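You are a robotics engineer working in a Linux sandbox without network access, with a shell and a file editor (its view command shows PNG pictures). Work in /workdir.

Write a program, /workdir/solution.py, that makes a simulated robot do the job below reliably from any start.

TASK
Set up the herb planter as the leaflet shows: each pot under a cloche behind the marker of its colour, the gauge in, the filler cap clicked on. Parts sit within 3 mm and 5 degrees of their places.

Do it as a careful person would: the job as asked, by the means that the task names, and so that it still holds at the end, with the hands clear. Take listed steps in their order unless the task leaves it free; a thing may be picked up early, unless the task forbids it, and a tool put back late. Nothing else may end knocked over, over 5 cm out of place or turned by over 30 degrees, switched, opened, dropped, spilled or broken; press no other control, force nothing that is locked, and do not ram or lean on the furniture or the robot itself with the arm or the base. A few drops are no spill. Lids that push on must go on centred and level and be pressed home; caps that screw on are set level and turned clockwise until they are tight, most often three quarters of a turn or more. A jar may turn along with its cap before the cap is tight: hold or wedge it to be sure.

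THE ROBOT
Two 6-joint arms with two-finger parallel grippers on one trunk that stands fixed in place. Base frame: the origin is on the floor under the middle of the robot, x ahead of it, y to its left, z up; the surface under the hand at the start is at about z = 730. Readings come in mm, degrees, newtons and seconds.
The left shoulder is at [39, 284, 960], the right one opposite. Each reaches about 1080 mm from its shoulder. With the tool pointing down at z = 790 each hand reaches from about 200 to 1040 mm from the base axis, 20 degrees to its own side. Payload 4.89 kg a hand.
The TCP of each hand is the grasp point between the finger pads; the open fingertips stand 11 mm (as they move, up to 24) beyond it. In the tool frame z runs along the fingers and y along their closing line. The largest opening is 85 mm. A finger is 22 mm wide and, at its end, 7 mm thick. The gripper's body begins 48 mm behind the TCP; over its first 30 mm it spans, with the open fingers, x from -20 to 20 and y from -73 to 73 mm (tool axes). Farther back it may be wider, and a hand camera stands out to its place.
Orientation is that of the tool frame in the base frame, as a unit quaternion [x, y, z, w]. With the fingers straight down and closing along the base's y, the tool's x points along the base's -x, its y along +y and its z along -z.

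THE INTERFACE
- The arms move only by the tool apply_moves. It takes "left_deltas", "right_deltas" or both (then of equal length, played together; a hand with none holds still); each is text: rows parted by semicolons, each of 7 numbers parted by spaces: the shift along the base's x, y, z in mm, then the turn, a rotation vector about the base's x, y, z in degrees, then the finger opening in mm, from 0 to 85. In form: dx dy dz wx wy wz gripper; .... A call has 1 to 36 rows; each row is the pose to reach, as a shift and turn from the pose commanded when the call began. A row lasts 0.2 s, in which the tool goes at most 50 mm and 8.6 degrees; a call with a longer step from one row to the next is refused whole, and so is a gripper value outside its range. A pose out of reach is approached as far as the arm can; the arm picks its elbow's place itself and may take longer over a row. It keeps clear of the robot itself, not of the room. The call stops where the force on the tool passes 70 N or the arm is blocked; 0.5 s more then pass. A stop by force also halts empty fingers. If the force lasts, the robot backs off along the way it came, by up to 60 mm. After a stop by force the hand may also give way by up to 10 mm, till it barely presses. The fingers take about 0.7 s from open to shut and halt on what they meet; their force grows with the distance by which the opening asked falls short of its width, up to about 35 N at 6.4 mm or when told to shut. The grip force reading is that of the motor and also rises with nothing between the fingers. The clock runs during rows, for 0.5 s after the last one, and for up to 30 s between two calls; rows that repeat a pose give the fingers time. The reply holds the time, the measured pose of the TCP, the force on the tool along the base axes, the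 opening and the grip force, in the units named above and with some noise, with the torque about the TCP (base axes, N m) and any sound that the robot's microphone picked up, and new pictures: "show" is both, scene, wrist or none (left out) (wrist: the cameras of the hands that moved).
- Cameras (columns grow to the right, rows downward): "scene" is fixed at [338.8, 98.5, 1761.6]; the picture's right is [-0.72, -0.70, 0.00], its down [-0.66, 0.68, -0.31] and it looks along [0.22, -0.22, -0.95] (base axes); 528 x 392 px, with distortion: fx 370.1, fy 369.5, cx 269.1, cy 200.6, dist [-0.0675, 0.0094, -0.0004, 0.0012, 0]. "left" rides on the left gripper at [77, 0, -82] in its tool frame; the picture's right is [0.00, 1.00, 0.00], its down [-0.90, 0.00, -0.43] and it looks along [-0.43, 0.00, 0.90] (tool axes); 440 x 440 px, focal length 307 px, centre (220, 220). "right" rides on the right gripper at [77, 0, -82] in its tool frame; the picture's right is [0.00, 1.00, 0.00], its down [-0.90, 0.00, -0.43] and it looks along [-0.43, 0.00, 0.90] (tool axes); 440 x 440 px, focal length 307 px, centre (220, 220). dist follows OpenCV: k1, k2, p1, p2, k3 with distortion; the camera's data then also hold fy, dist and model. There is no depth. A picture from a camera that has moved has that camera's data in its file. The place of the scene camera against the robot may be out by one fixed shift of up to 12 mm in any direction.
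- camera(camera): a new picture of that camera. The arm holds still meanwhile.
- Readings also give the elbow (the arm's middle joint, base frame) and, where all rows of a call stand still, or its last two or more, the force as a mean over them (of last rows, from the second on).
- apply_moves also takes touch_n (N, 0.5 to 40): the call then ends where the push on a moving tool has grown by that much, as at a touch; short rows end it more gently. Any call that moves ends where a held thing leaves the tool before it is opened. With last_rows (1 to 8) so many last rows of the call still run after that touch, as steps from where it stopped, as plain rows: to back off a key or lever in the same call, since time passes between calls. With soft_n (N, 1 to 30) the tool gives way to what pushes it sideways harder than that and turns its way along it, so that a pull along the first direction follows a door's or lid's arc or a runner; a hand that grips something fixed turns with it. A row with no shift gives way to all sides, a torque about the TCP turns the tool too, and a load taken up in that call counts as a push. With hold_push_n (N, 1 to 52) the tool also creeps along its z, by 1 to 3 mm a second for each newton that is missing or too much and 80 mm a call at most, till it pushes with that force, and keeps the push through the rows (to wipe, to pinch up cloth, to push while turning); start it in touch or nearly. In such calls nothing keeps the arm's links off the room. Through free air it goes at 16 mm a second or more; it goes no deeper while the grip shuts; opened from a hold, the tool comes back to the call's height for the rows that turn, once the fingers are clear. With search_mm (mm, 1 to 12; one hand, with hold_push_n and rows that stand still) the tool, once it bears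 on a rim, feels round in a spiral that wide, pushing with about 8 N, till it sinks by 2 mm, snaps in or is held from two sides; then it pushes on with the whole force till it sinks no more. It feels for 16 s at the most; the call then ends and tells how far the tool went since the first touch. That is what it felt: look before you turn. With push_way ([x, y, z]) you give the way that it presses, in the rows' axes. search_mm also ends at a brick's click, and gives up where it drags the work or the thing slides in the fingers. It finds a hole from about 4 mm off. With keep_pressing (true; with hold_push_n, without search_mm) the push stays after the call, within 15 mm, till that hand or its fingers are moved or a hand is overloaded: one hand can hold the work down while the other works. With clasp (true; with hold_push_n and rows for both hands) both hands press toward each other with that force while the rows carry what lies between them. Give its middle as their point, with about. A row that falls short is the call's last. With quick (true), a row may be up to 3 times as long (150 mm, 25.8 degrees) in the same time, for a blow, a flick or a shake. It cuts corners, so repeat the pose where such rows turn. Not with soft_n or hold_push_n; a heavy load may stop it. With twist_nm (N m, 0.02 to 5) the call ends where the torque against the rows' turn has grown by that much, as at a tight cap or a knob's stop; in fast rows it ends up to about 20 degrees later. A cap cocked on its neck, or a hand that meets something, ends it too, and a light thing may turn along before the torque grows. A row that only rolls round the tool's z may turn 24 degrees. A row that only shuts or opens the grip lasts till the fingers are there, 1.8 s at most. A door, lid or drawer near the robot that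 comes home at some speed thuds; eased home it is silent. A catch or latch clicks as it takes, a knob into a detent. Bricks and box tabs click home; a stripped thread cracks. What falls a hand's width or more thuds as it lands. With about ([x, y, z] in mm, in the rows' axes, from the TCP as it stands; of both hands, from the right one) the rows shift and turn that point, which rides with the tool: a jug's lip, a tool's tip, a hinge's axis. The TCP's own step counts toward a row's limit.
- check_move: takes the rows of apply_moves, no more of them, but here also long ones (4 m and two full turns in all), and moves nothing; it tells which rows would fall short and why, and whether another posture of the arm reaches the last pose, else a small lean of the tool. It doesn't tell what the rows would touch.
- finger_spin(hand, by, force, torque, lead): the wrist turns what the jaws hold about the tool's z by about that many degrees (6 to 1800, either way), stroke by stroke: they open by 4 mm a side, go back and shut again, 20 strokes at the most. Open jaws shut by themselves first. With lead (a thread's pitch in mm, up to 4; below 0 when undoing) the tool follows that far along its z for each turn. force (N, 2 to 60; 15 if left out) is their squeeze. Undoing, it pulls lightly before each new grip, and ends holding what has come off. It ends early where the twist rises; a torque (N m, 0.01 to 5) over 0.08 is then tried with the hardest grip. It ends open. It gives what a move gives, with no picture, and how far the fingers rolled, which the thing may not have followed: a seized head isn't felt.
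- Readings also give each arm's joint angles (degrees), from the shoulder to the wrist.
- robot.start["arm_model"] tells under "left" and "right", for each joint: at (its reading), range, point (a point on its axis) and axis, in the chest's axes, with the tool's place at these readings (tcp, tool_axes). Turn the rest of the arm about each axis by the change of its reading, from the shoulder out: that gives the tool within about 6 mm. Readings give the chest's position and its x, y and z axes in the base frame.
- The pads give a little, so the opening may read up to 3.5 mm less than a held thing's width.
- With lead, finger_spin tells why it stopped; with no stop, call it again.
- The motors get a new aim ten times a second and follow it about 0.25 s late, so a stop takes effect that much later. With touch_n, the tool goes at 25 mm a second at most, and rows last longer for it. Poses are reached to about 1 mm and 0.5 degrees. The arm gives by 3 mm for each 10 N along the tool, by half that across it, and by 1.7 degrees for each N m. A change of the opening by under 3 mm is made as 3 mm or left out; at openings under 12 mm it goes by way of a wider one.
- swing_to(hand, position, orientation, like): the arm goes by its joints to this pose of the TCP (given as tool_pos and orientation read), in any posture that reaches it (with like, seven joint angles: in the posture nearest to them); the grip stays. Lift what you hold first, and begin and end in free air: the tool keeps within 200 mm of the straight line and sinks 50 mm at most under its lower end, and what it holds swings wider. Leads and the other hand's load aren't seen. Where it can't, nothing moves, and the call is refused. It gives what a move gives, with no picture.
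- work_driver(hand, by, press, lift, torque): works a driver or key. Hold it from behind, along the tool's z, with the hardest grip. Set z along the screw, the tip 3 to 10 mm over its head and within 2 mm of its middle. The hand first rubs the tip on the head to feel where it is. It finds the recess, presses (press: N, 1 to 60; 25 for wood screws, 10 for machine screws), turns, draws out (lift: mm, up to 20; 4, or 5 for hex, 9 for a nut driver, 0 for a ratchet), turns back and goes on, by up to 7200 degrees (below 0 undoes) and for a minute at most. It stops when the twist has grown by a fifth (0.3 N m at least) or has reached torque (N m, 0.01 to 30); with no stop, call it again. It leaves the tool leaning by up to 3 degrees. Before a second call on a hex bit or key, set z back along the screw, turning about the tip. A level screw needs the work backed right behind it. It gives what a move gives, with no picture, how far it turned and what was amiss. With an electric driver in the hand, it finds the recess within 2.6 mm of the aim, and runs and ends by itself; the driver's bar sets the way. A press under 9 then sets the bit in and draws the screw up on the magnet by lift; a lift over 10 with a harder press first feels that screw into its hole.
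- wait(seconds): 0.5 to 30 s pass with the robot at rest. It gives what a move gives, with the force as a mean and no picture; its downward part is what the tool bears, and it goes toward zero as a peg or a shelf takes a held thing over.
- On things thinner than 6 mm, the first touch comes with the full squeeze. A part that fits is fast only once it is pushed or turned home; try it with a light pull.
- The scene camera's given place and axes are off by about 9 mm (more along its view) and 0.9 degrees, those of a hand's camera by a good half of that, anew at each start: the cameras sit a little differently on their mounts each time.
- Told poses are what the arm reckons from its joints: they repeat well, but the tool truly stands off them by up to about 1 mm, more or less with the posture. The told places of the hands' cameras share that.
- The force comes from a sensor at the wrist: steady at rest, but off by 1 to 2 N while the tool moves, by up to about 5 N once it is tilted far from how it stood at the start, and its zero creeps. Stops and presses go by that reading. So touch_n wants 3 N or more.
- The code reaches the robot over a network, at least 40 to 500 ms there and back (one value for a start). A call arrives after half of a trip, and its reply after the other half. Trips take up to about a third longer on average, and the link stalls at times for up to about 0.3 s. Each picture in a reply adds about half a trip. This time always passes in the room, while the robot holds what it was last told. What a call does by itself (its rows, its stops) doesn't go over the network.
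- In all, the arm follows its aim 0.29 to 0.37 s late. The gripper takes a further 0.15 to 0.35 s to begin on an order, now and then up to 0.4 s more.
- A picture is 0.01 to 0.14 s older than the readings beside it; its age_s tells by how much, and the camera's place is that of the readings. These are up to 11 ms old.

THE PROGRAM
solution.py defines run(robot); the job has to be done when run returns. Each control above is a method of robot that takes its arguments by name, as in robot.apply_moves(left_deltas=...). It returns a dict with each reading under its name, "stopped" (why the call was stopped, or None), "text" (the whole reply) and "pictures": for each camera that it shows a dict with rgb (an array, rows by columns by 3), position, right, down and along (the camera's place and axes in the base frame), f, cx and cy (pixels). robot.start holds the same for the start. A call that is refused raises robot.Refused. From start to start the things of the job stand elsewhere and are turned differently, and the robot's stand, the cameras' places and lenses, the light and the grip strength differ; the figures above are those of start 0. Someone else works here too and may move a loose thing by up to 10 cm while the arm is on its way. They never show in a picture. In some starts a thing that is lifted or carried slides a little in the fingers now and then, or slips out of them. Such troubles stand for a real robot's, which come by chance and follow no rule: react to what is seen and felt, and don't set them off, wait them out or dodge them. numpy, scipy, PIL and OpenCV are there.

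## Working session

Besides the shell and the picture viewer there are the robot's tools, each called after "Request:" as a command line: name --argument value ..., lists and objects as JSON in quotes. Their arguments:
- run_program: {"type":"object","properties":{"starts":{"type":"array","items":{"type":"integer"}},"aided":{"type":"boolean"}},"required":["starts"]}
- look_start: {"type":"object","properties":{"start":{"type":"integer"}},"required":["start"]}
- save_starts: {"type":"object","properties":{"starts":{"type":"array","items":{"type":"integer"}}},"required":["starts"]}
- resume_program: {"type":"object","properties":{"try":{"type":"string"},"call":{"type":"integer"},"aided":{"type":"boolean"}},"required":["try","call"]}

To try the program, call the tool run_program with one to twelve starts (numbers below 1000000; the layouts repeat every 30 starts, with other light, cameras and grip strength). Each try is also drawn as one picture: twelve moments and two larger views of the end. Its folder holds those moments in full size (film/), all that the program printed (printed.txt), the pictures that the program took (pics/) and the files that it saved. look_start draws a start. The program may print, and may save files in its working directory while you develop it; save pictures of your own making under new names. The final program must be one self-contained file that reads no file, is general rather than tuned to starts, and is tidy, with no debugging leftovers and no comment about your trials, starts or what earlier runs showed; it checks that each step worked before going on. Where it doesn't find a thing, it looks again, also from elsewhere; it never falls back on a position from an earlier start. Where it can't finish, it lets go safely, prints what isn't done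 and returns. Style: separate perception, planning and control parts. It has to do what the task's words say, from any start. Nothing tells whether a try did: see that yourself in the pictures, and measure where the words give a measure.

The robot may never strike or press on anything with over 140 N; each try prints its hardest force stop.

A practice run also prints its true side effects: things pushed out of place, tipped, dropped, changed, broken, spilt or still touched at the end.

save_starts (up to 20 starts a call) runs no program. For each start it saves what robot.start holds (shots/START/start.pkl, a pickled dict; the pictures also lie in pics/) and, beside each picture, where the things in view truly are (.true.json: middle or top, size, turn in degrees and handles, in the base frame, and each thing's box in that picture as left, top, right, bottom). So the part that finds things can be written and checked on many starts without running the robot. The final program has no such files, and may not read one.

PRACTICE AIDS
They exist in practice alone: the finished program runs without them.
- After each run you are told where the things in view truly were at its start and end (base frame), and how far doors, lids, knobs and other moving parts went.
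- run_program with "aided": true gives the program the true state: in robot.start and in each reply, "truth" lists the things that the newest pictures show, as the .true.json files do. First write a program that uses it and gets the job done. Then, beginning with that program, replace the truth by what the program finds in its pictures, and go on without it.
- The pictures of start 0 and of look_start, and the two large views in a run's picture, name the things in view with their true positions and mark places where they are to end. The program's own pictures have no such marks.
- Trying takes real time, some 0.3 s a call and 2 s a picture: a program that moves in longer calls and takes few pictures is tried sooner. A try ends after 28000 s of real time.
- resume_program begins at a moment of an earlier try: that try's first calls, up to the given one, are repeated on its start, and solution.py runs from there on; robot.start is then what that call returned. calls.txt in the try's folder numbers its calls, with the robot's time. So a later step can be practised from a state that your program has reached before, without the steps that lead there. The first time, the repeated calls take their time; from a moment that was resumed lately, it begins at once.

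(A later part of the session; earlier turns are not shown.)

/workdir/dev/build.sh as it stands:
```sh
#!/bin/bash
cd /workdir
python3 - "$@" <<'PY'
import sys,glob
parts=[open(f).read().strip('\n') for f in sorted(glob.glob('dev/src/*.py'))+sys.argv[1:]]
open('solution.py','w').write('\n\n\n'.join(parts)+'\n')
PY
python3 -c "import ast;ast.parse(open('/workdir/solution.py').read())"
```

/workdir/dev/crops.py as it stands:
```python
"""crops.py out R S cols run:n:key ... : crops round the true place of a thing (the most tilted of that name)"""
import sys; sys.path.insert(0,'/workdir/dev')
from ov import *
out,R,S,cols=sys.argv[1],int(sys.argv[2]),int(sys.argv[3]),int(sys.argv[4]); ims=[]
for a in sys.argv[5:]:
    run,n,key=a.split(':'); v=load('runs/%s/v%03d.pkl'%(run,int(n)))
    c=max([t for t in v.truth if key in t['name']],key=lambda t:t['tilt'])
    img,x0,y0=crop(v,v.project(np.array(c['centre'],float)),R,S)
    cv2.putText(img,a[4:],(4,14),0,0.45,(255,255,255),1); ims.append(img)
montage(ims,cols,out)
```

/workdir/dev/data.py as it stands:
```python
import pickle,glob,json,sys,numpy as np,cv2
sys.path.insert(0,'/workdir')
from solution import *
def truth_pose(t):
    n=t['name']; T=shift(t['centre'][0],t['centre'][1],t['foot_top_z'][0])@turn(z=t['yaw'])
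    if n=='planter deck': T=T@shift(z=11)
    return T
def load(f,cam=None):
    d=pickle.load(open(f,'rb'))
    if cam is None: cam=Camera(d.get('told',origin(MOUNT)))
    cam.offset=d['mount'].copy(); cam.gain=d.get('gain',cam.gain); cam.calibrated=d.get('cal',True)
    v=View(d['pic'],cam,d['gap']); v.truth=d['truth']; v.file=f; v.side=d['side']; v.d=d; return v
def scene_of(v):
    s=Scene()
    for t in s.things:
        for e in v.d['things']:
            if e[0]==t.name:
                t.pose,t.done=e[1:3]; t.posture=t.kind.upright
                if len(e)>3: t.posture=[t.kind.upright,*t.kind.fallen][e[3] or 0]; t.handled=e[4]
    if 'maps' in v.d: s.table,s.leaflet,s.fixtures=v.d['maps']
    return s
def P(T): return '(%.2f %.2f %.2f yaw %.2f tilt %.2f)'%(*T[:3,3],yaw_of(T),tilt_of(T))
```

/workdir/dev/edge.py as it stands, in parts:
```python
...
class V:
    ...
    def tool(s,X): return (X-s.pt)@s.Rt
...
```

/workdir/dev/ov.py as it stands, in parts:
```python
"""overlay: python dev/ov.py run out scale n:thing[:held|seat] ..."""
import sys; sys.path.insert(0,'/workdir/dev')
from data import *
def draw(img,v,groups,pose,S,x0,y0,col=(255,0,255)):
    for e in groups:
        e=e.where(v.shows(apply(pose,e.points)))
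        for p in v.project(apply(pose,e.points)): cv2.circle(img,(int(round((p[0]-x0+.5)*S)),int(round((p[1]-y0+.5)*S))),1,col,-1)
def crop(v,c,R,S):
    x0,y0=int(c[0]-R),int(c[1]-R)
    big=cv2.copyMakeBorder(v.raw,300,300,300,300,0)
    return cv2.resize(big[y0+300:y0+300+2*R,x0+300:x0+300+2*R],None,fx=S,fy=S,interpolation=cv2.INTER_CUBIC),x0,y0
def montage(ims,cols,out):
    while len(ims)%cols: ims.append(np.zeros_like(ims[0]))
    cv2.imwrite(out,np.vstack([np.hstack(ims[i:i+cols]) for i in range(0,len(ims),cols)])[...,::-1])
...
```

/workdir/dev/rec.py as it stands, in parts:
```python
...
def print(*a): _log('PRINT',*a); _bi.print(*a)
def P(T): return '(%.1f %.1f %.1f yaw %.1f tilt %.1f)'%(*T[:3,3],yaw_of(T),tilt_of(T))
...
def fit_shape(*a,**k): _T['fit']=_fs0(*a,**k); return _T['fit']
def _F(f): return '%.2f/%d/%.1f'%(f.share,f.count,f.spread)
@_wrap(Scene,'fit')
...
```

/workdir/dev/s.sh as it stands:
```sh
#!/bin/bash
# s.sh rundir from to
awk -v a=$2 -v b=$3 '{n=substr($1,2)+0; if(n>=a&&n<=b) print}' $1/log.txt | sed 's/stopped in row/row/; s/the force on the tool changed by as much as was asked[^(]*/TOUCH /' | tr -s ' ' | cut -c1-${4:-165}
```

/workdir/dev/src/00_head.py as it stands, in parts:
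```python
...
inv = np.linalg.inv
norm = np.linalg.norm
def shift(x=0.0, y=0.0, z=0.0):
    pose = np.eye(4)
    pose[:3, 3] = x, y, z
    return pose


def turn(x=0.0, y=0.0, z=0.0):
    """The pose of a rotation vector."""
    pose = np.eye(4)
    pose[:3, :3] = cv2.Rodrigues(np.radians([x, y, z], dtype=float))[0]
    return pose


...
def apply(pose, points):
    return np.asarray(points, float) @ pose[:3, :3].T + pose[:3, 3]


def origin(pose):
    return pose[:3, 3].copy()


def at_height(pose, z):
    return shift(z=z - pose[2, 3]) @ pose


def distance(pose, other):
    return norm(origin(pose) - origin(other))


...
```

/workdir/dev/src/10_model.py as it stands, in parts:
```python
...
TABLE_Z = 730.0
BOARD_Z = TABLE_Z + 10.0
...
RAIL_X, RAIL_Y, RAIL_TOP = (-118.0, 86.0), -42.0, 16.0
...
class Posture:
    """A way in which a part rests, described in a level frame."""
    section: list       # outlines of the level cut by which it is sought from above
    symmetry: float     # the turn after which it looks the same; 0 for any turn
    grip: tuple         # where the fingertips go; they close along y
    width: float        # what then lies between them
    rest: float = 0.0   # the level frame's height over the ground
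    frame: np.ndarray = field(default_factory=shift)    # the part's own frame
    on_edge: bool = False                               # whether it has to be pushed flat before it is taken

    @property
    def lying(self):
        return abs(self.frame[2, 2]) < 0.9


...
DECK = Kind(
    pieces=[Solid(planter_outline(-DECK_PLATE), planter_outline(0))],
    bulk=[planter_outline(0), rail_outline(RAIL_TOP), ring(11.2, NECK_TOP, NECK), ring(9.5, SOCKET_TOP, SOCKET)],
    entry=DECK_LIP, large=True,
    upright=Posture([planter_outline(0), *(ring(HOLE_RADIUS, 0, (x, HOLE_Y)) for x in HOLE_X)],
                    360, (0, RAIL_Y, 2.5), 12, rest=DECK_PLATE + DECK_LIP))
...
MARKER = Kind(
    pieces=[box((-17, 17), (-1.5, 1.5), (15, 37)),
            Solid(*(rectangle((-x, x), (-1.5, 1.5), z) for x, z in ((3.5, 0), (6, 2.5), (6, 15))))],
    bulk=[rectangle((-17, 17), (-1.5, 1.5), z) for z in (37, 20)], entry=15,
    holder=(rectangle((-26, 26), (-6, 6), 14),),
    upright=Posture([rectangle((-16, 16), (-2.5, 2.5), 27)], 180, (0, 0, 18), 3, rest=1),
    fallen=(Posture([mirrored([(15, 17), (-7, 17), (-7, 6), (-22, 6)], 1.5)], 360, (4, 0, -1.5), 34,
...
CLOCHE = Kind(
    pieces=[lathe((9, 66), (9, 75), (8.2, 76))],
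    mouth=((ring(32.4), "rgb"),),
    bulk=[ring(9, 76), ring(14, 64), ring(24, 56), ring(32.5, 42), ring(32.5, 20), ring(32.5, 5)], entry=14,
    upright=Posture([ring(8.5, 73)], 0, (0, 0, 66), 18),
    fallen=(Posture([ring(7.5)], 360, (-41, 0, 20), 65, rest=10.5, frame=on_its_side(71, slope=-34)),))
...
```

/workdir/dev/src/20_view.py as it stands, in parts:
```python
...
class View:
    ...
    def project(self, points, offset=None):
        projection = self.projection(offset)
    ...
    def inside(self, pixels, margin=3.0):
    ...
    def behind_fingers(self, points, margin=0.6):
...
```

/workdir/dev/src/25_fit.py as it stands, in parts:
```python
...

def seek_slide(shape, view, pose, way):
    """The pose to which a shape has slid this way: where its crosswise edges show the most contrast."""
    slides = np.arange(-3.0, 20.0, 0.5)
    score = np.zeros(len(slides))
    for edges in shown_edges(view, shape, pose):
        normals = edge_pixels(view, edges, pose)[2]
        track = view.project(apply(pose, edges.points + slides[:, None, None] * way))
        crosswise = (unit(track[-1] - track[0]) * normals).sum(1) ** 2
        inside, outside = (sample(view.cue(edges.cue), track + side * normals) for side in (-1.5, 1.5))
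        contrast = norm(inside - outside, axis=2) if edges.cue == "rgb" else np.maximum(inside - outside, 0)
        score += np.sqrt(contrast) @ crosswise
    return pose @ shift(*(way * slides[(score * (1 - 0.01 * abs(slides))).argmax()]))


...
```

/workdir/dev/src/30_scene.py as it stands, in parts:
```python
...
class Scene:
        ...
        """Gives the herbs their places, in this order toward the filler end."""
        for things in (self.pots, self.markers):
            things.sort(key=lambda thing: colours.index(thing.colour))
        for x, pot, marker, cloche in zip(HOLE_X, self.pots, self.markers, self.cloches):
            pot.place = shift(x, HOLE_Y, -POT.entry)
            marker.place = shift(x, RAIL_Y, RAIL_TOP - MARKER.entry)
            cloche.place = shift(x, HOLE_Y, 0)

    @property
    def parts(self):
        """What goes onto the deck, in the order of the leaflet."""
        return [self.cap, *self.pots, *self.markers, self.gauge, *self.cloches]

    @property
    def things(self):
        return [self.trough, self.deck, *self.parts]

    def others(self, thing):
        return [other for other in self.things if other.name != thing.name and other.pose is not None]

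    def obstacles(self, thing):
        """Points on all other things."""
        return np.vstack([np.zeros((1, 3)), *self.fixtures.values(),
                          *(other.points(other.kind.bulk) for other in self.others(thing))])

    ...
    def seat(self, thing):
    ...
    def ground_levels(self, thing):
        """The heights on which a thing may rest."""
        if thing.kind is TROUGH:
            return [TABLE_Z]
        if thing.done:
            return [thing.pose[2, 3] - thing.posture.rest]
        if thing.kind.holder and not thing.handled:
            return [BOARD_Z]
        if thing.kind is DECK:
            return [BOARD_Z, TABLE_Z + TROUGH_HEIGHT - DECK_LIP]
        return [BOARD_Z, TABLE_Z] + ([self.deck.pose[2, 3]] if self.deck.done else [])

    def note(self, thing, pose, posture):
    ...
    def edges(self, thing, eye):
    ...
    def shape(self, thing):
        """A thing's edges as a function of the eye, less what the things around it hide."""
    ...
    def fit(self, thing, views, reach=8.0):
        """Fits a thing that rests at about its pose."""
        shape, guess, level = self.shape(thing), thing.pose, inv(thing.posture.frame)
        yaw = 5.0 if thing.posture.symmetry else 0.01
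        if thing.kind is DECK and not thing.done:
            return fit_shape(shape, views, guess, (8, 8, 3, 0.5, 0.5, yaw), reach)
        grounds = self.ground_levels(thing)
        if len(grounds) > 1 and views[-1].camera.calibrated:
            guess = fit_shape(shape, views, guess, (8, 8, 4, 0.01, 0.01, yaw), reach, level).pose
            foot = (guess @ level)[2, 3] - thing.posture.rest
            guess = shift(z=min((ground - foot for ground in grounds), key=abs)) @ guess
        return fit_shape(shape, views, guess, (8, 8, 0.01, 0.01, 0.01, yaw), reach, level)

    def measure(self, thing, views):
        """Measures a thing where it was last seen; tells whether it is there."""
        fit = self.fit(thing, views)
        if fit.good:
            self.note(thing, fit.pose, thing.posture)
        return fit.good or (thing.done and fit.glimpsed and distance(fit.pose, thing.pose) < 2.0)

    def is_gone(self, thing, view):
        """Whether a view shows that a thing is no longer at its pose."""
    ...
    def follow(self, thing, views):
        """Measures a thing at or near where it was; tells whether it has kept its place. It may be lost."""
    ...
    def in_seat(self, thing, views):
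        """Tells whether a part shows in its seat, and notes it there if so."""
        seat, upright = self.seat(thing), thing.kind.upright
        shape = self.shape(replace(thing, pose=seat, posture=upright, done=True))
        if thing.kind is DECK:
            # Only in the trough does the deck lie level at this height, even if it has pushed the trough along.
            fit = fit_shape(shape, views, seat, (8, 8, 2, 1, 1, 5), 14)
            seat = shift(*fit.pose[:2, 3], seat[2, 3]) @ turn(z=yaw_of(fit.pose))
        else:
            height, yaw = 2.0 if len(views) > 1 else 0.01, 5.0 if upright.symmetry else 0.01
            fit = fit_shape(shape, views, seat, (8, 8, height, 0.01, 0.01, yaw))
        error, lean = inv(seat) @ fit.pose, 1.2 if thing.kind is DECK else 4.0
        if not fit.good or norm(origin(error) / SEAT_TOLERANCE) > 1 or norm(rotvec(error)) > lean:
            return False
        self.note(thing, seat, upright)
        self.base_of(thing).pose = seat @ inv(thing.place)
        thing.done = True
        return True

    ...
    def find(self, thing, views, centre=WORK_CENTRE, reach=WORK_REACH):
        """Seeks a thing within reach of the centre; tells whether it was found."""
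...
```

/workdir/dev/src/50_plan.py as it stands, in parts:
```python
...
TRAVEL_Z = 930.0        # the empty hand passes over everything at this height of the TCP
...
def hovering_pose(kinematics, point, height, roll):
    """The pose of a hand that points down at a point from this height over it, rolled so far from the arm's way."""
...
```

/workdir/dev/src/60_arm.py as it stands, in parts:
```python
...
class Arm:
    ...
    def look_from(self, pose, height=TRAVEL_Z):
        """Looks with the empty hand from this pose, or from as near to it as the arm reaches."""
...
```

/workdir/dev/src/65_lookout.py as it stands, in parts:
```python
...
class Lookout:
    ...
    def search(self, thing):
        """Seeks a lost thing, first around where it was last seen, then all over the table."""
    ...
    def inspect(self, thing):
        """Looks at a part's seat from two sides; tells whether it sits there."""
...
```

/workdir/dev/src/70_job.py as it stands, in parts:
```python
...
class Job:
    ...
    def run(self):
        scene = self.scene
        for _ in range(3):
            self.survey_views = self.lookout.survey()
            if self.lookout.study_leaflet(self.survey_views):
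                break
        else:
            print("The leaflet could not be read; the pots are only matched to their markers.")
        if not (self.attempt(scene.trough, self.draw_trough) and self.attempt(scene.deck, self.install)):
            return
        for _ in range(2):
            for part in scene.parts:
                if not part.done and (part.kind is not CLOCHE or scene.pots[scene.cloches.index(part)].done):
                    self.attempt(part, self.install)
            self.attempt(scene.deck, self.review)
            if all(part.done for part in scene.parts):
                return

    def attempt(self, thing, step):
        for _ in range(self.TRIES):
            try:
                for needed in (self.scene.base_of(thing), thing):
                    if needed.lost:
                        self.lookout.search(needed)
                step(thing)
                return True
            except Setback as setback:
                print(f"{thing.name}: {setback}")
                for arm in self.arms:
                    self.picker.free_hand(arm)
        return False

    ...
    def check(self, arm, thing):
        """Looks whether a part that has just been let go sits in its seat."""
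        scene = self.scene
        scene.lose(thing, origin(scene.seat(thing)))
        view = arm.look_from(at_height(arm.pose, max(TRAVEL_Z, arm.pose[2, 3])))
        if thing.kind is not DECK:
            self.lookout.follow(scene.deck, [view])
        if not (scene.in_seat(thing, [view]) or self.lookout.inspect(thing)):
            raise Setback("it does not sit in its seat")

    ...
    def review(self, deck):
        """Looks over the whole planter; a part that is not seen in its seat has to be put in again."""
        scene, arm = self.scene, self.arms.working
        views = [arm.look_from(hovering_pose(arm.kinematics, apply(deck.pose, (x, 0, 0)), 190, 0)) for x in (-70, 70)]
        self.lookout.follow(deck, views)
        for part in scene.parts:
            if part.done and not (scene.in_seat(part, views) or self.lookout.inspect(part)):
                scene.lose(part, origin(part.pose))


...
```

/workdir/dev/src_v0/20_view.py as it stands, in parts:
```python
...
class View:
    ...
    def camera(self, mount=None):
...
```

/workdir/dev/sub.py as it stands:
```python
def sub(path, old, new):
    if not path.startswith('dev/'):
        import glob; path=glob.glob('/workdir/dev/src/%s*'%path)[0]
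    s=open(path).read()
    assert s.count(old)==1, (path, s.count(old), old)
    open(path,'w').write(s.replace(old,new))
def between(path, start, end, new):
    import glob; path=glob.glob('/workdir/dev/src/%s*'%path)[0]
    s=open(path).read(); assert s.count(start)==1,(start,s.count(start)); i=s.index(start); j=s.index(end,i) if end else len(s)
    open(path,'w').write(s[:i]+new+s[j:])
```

```bash
cd /workdir && dev/s.sh runs/021_start33 256 292; python dev/crops.py /tmp/a.png 60 3 4 $(for n in 63 64 65 66 67 68 119 121; do echo "021_start33:$n:red basil marker" | tr ' ' '_' ; done | sed 's/red_basil_marker/basil\\ m/' | xargs -I{} echo {} | sed 's/basil m/basil/' ) 2>&1 | tail -1
```

```text
[256 450s] look v062 right (511.1 -80.0 930.1 yaw 45.4 tilt 0.2) gap 85.2
[256 450s] fit the deck p0 [62] (500.6 -20.5 792.0 yaw -89.6 tilt 0.0) 0.97/281/0.1 err [-0.4 0.5 0.5] yaw 0.4
[256 450s] seat the blue pot [62] [-0.5 0.1 0. ] [0. 0. 0.] 1.00/167/0.1 err [-0.9 0. -0. ]
[256 450s] ===== the red marker install
[260 460s] look v063 left (729.8 297.5 889.7 yaw -56.7 tilt 0.4) gap 85.2
[260 460s] fit the red marker p0 [63] (732.3 295.7 741.0 yaw -3.3 tilt 0.0) 0.67/52/0.3 err [ 8.3 -0.3 0.5] yaw -1.3
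[262 463s] look v064 left (731.8 295.9 838.5 yaw -3.3 tilt 0.1) gap 26.8
[262 463s] fit the red marker p0 [63, 64] (732.6 295.2 741.0 yaw -2.1 tilt 0.0) 0.68/106/0.2 err [ 8.6 -0.8 0.5] yaw -0.1
[270 474s] look v065 left (732.5 295.5 784.0 yaw -1.9 tilt 0.2) gap 26.8
[270 474s] fit the red marker p0 [65] (735.3 295.1 741.0 yaw -1.4 tilt 0.0) 0.77/60/0.4 err [11.3 -0.9 0.5] yaw 0.6
[272 477s] look v066 left (732.5 295.5 784.0 yaw -1.9 tilt 0.2) gap 2.8
[272 477s] bias the red marker change [ 0.4 -0.4 0.4] [ 0.1 -0. 0. ] 0.71/17/1.4 GRASP err [ 9. -0.4 -0.6] yaw -0.0 tilt 0
[277 488s] look v067 left (458.7 70.4 893.1 yaw -89.5 tilt 0.4) gap 2.8
[277 488s] held the red marker change [ -0.1 -0.1 -18.3] [ 0. -0. 0.] 0.94/32/0.3 GRASP err [ -0. -9.4 -18.7] yaw 0.3 tilt 0
[277 488s] fit the deck p0 [67] (501.5 -21.2 792.0 yaw -89.7 tilt 0.0) 0.86/101/0.1 err [ 0.5 -0.2 0.5] yaw 0.3
[279 490s] look v068 left (458.7 70.6 878.3 yaw -89.5 tilt 0.4) gap 2.8
[279 490s] held the red marker change [ -0.1 -0.1 -18.5] [ 0. -0. 0.] 0.79/27/0.3 GRASP err [ 0.1 -9.3 -18.8] yaw 0.3 tilt 0
[279 490s] fit the deck p0 [68] (501.4 -21.1 792.0 yaw -89.8 tilt 0.0) 0.83/98/0.1 err [ 0.4 -0.1 0.5] yaw 0.2
[285 501s] STOP row 12 (left hand): TOUCH (459.0 70.4 850.8 yaw -89.5 tilt 0.4) [0.7 0.2 0. ] gap 2.8
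[286 501s] look v069 left (459.0 70.4 850.8 yaw -89.5 tilt 0.4) gap 2.8
[286 501s] held the red marker change [ -0.1 0.1 -17.8] [ 0. -0. 0.] 0.73/24/0.3 GRASP err [ 0.7 -8.6 -18.5] yaw 0.3 tilt 0
[286 501s] fit the deck p0 [69] (501.8 -20.9 792.0 yaw -89.7 tilt 0.0) 0.88/91/0.1 err [0.8 0.1 0.5] yaw 0.3
[286 501s] sunk the red marker [ 0.3 -0.1 -3. ] F [0.7 0.2 0. ]
[292 510s] look v070 left (458.9 70.3 929.6 yaw -89.5 tilt 0.4) gap 85.2
[292 510s] TRUE red basil marker [459.0, 79.0, 827.0] yaw -90.0 tilt 0
[292 510s] fit the deck p0 [70] (501.5 -20.9 792.0 yaw -89.7 tilt 0.0) 0.90/296/0.1 err [0.5 0.1 0.5] yaw 0.3
[292 510s] seat the red marker [70] [-0.8 -0. 0. ] [ 0. -0. 1.6] 0.92/72/0.5 err [ -0.1 -7.3 -15.5] yaw 1.9
[292 510s] ===== the yellow marker install
```

```bash
cd /workdir && cat > dev/ov2.py <<'E'
"""ov2.py run out R S cols name truthkey n... : crops with the believed (magenta) and true (cyan) edges"""
import sys; sys.path.insert(0,'/workdir/dev')
from ov import *
run,out,R,S,cols,name,key=sys.argv[1],sys.argv[2],int(sys.argv[3]),int(sys.argv[4]),int(sys.argv[5]),sys.argv[6],sys.argv[7]; ims=[]
for a in sys.argv[8:]:
    v=load('runs/%s/v%03d.pkl'%(run,int(a))); s=scene_of(v); th=[t for t in s.things if name in t.name][0]
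    held=v.d['hold'] and v.d['hold'][0]==th.name
    pose=v.tool@inv(v.d['hold'][1]) if held else th.pose
    tr=[t for t in v.truth if key in t['name']]
    c=np.array(tr[0]['centre'],float) if tr else origin(pose)
    img,x0,y0=crop(v,v.project(c),R,S)
    if pose is not None: draw(img,v,s.edges(th,apply(inv(pose),v.eye)),pose,S,x0,y0,(0,255,255))
    cv2.putText(img,a,(4,14),0,0.5,(255,255,255),1); ims.append(img)
montage(ims,cols,out)
E
python dev/ov2.py 021_start33 /tmp/a.png 80 2 4 "red marker" "basil marker" 63 64 65 66 67 68 70 121
```

```text
(no output)
```

View /tmp/a.png

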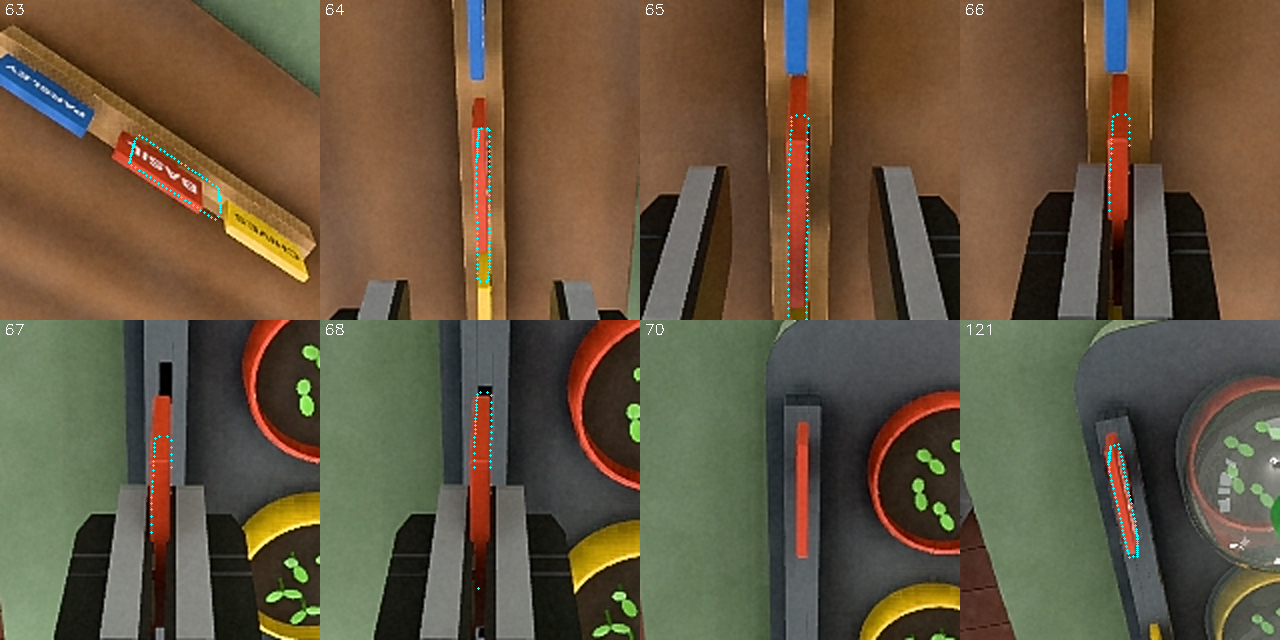

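```bash
cd /workdir && cat > dev/stats.py <<'E'
import re,sys,glob,collections,numpy as np
S=collections.defaultdict(list); K=collections.defaultdict(list); F=collections.defaultdict(list)
for f in [f for a in sys.argv[1:] for f in glob.glob('/workdir/runs/%s*/log.txt'%a)]:
    for l in open(f):
        m=re.search(r' seat (?:the )?(?:\w+ )?(\w+)(?: \d)? \[([\d, ]+)\] \[(.*?)\] \[.*?\] ([\d.]+)/(\d+)',l)
        if m: S[m[1] if not m[1].isdigit() else 'cloche',len(m[2].split(','))].append([float(m[4]),*map(float,m[3].split())])
        m=re.search(r' sunk (?:the )?(?:\w+ )?(\w+)(?: \d)? \[(.*?)\]',l)
        if m: K[m[1] if not m[1].isdigit() else 'cloche'].append(list(map(float,m[2].split())))
for k in sorted(S):
    a=np.array(S[k]); print('seat',k,len(a),'share',np.sort(a[:,0])[:5],'xy max %.1f'%np.hypot(a[:,1],a[:,2]).max(),'z %.1f..%.1f'%(a[:,3].min(),a[:,3].max()))
for k in sorted(K):
    a=np.array(K[k]); print('sunk',k,len(a),'xy max %.1f'%np.hypot(a[:,0],a[:,1]).max(),'z',np.sort(a[:,2])[[0,1,2,-3,-2,-1]])
E
python dev/stats.py 020 021; python dev/ov2.py 021_start33 /tmp/a.png 50 4 3 "yellow marker" "chives marker" 71 119 120
```

```text
seat ('cap', 1) 24 share [0.99 1.   1.   1.   1.  ] xy max 1.1 z 0.0..0.0
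seat ('cap', 2) 26 share [0.67 0.74 0.84 0.84 0.85] xy max 0.6 z -0.5..2.0
seat ('cloche', 1) 72 share [0.96 0.98 0.98 0.98 0.98] xy max 1.4 z -0.0..-0.0
seat ('cloche', 2) 81 share [0.92 0.95 0.96 0.97 0.97] xy max 1.4 z -1.5..0.9
seat ('deck', 1) 24 share [0.91 0.96 0.98 0.98 0.99] xy max 1.6 z -0.8..0.9
seat ('gauge', 1) 24 share [0.71 0.76 0.78 0.82 0.86] xy max 1.0 z 0.0..0.0
seat ('gauge', 2) 27 share [0.68 0.71 0.79 0.8  0.82] xy max 1.6 z -0.6..2.1
seat ('marker', 1) 72 share [0.71 0.72 0.74 0.74 0.76] xy max 1.6 z -0.0..-0.0
seat ('marker', 2) 77 share [0.68 0.74 0.76 0.78 0.82] xy max 2.5 z -0.4..2.2
seat ('pot', 1) 72 share [0.78 0.85 0.87 0.87 0.89] xy max 1.1 z -0.0..-0.0
seat ('pot', 2) 81 share [0.73 0.75 0.75 0.76 0.76] xy max 0.9 z -0.2..2.7
sunk cap 24 xy max 1.6 z [0.6 0.9 1.  1.5 1.5 1.8]
sunk cloche 72 xy max 1.8 z [-0.9 -0.8 -0.4  0.6  0.9  1.1]
sunk deck 24 xy max 2.5 z [-0.5 -0.3 -0.2  1.9  2.4  2.6]
sunk gauge 24 xy max 1.1 z [0.2 0.3 0.3 0.7 0.8 0.9]
sunk marker 72 xy max 1.6 z [-3.  -0.7 -0.4  1.   1.2  1.8]
sunk pot 72 xy max 1.1 z [-0.9 -0.3 -0.3  0.4  0.4  0.5]
```

View /tmp/a.png

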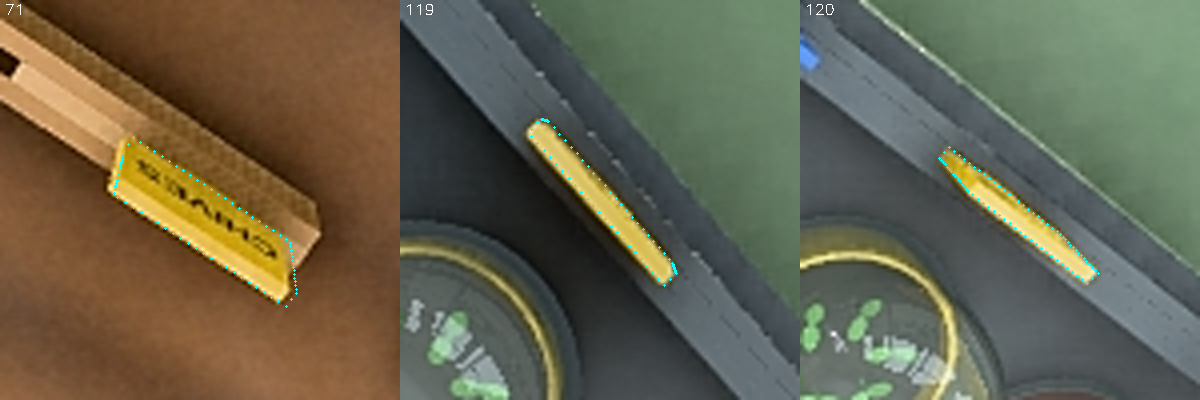

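```bash
cd /workdir && python - <<'E'
import sys; sys.path.insert(0,'dev')
from ov import *
c=[]
for f in sorted(glob.glob('runs/021_start3[3-4]/v*.pkl'))+sorted(glob.glob('runs/021_start19/v*.pkl')):
    v=load(f)
    for t in v.truth or []:
        if 'marker' in t['name'] and t['tilt']<5:
            T=shift(*t['centre'])@turn(z=t['yaw']); e=apply(inv(T),v.eye); p=v.project(np.array([t['centre']],float))
            if v.inside(p,30)[0] and not v.behind_fingers(np.array([t['centre']],float))[0]: c.append((e[1]/norm(e)**2,f,t['centre'],t['name']))
c.sort(); ims=[]
for s,f,p,n in c[:4]+c[-4:]:
    v=load(f); img,_,_=crop(v,v.project(np.array(p,float)),50,3); cv2.putText(img,'%s %s'%('-y' if s<0 else '+y',f[9:]),(4,14),0,0.5,(255,255,255),1); ims.append(img)
montage(ims,4,'/tmp/a.png')
E
```

```text
(no output)
```

View /tmp/a.png

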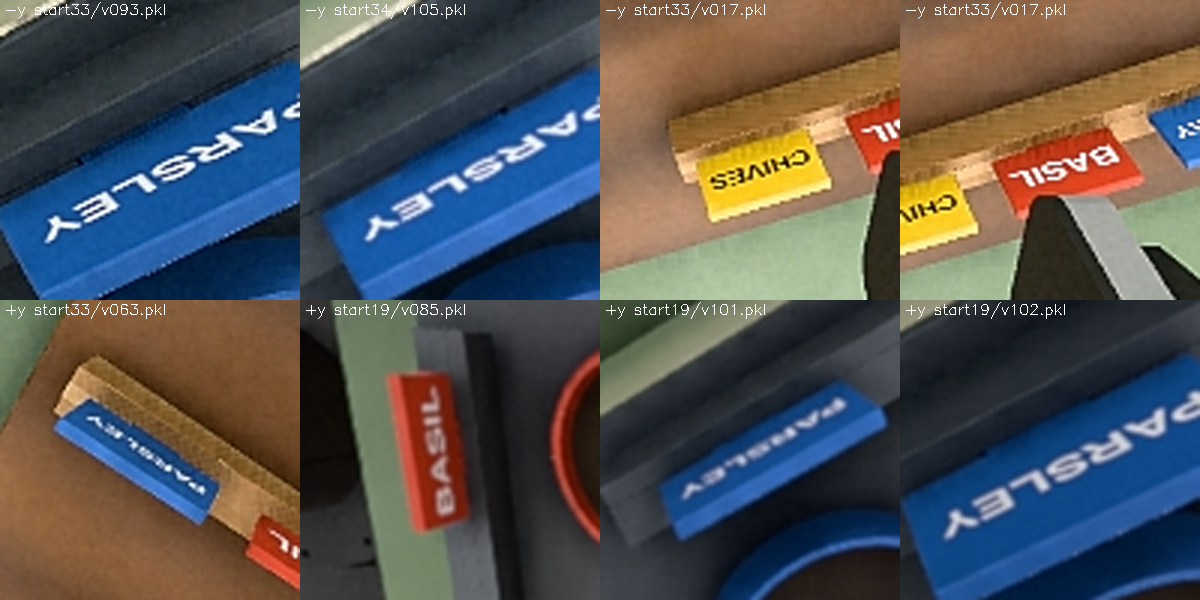

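```bash
cd /workdir && python - <<'E'
import sys; sys.path.insert(0,'dev')
from sub import *
sub('10','''    on_edge: bool = False                               # whether it has to be pushed flat before it is taken
''','''    on_edge: bool = False                               # whether it has to be pushed flat before it is taken
    slack: tuple = (0,)                                 # shifts along x from which fits begin, lest they miss its ends
''')
sub('10',"180, (0, 0, 18), 3, rest=1),","180, (0, 0, 18), 3, rest=1, slack=(0, -8, 8)),")
sub('25','''def seek_slide(''','''def best_fit(shape, views, guesses, *options):
    """Of the fits that begin at these guesses, the one that finds the most edges."""
    return max((fit_shape(shape, views, guess, *options) for guess in guesses), key=lambda fit: fit.count)


def seek_slide(''')
between('30','''        shape, guess, level = self.shape(thing), thing.pose, inv(thing.posture.frame)''','''    def measure(self''','''        shape, guess, level = self.shape(thing), thing.pose, inv(thing.posture.frame)
        yaw = 5.0 if thing.posture.symmetry else 0.01

        def fit_near(pose, height):
            guesses = [pose @ shift(x=x) for x in thing.posture.slack]
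            return best_fit(shape, views, guesses, (8, 8, height, 0.01, 0.01, yaw), reach, level)

        if thing.kind is DECK and not thing.done:
            return fit_shape(shape, views, guess, (8, 8, 3, 0.5, 0.5, yaw), reach)
        grounds = self.ground_levels(thing)
        if len(grounds) > 1 and views[-1].camera.calibrated:
            guess = fit_near(guess, 4.0).pose
            foot = (guess @ level)[2, 3] - thing.posture.rest
            guess = shift(z=min((ground - foot for ground in grounds), key=abs)) @ guess
        return fit_near(guess, 0.01)

''')
sub('30','''            height, yaw = 2.0 if len(views) > 1 else 0.01, 5.0 if upright.symmetry else 0.01
            fit = fit_shape(shape, views, seat, (8, 8, height, 0.01, 0.01, yaw))
''','''            guesses = [seat @ shift(x, 0, z) for z in (0, thing.kind.entry) for x in upright.slack]
            fit = best_fit(shape, views, guesses, (8, 8, 2, 0.01, 0.01, 5 if upright.symmetry else 0.01))
''')
sub('30','''        """Tells whether a part shows in its seat, and notes it there if so."""''','''        """Tells whether views from two places show a part in its seat rather than on top of it, and notes it."""''')
sub('30','''        return [BOARD_Z, TABLE_Z] + ([self.deck.pose[2, 3]] if self.deck.done else [])
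''','''        on_deck = (0, RAIL_TOP - MARKER.upright.rest) if thing.kind is MARKER else (0,)
        return [BOARD_Z, TABLE_Z] + [self.deck.pose[2, 3] + z for z in on_deck if self.deck.done]
''')
sub('30','''    @property
    def parts(self):
        """What goes onto the deck, in the order of the leaflet."""
        return [self.cap, *self.pots, *self.markers, self.gauge, *self.cloches]
''','''    @property
    def fittings(self):
        """What goes onto the deck before the cloches, in the order of the leaflet."""
        return [self.cap, *self.pots, *self.markers, self.gauge]

    @property
    def parts(self):
        return self.fittings + self.cloches
''')
between('70','''        for _ in range(2):
            for part in scene.parts:''','''    def attempt(''','''        self.install_all(scene.fittings)
        self.install_all(scene.parts)

    def install_all(self, parts):
        """Puts in those of these parts that are missing, and once more where the review finds fault."""
        scene = self.scene
        for _ in range(2):
            for part in parts:
                if not part.done and (part.kind is not CLOCHE or scene.pots[scene.cloches.index(part)].done):
                    self.attempt(part, self.install)
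            self.attempt(scene.deck, self.review)
            if all(part.done for part in parts):
                return

''')
sub('70','''        view = arm.look_from(at_height(arm.pose, max(TRAVEL_Z, arm.pose[2, 3])))
        if thing.kind is not DECK:
            self.lookout.follow(scene.deck, [view])
        if not (scene.in_seat(thing, [view]) or self.lookout.inspect(thing)):
''','''        above = at_height(arm.pose, max(TRAVEL_Z, arm.pose[2, 3]))
        aside = np.copysign(75, above[:3, 1] @ scene.seat(thing)[:3, 1])
        views = [arm.look_from(pose) for pose in (above, above @ shift(y=aside))]
        if thing.kind is not DECK:
            self.lookout.follow(scene.deck, views)
        if not (scene.in_seat(thing, views) or self.lookout.inspect(thing)):
''')
sub('70','''        views = [arm.look_from(hovering_pose(arm.kinematics, apply(deck.pose, (x, 0, 0)), 190, 0)) for x in (-70, 70)]
''','''        points = apply(deck.pose, [(-70, -60, 0), (70, -60, 0)])
        views = [arm.look_from(hovering_pose(arm.kinematics, point, 190, 0)) for point in points]
''')
# rec: log the chosen fit
s=open('dev/rec.py').read()
s=s.replace("def _F(f):","_bf0=best_fit\ndef best_fit(*a,**k): _T['fit']=_bf0(*a,**k); return _T['fit']\ndef _F(f):")
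open('dev/rec.py','w').write(s)
E
dev/build.sh
cat > dev/t_marker.py <<'E'
import sys,re,time; sys.path.insert(0,'/workdir/dev')
from data import *
# refit every upright marker fit of the logs, from the logged guess and from guesses shifted along its length
bad=0;n=0;E=[]
for run in sys.argv[1:]:
  for d in sorted(glob.glob('/workdir/runs/%s*'%run)):
    seen=set()
    for l in open(d+'/log.txt'):
        m=re.search(r'fit (the \w+ marker) p0 \[(\d+)\] ',l)
        if not m or m[1] in seen or int(m[2])<12: continue
        seen.add(m[1]); v=load(d+'/v%03d.pkl'%int(m[2])); s=scene_of(v); th=[t for t in s.things if t.name==m[1]][0]
        tr=[t for t in v.truth if t['name'].startswith(th.colour) and 'marker' in t['name']]
        if not tr or th.pose is None or th.handled: continue
        p0=th.pose.copy()
        for dx in (0,-6,6):
            th.pose=p0@shift(x=dx); f=s.fit(th,[v]); e=norm((origin(f.pose)-tr[0]['centre'])[:2]); n+=1; E.append(e)
            if e>2.5: print(d[-11:],m[1],m[2],dx,'guess off %.1f'%norm((origin(th.pose)-tr[0]['centre'])[:2]),'err %.1f'%e,'%.2f'%f.share,f.good)
print(n,np.percentile(E,[50,90,99]))
E
time python dev/t_marker.py 021 020
python - <<'E'
import sys; sys.path.insert(0,'dev')
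from data import *
for g in ([119,120],[121,122],[123,124],[139,140]):
    vs=[load('runs/021_start33/v%03d.pkl'%n) for n in g]; s=scene_of(vs[-1]); th=s.markers[0]; th.handled=True
    r=s.in_seat(th,vs); th.pose=None; th.done=False
    print(g,r,s.find(th,vs,np.array([459,70,730]),250),th.pose is not None and P(th.pose))
E
```

```text
216 [0.57683627 1.05344161 1.30807531]
[119, 120] False True (458.32 80.48 807.99 yaw -89.37 tilt 0.00)
[121, 122] False True (459.21 79.89 807.99 yaw -90.45 tilt 0.00)
[123, 124] False True (459.30 79.72 808.00 yaw -89.54 tilt 0.00)
[139, 140] False True (459.19 79.71 808.00 yaw -89.55 tilt 0.00)
real	0m8.474s
user	0m8.554s
sys	0m0.080s
```

```bash
cd /workdir && cat > dev/t_gone.py <<'E'
import sys,re; sys.path.insert(0,'/workdir/dev')
from data import *
n=0;D=[]
for run in sys.argv[1:]:
  for d in sorted(glob.glob('/workdir/runs/%s*'%run)):
    L=open(d+'/log.txt').read().split('\n')
    for a,b in zip(L,L[1:]):
        m=re.search(r'look v(\d+) \w+ \(\S+ \S+ (\S+) ',a); k=re.search(r'fit (the \w+ marker) p0 ',b)
        if not(m and k) or float(m[2])>800: continue
        v=load(d+'/v%03d.pkl'%int(m[1])); s=scene_of(v); th=[t for t in s.things if t.name==k[1]][0]
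        f=s.fit(th,[v]); n+=1; D.append(distance(f.pose,th.pose))
        if s.is_gone(th,v): print(d[-11:],m[1],k[1],'%.1f'%D[-1],f.count,f.sought)
print(n,np.percentile(D,[50,90,97]))
E
python dev/t_gone.py 020 021; dev/build.sh dev/rec.py
```

```text
021_start33 065 the red marker 8.3 71 78
74 [0.4181702 0.8589719 1.0034383]
```

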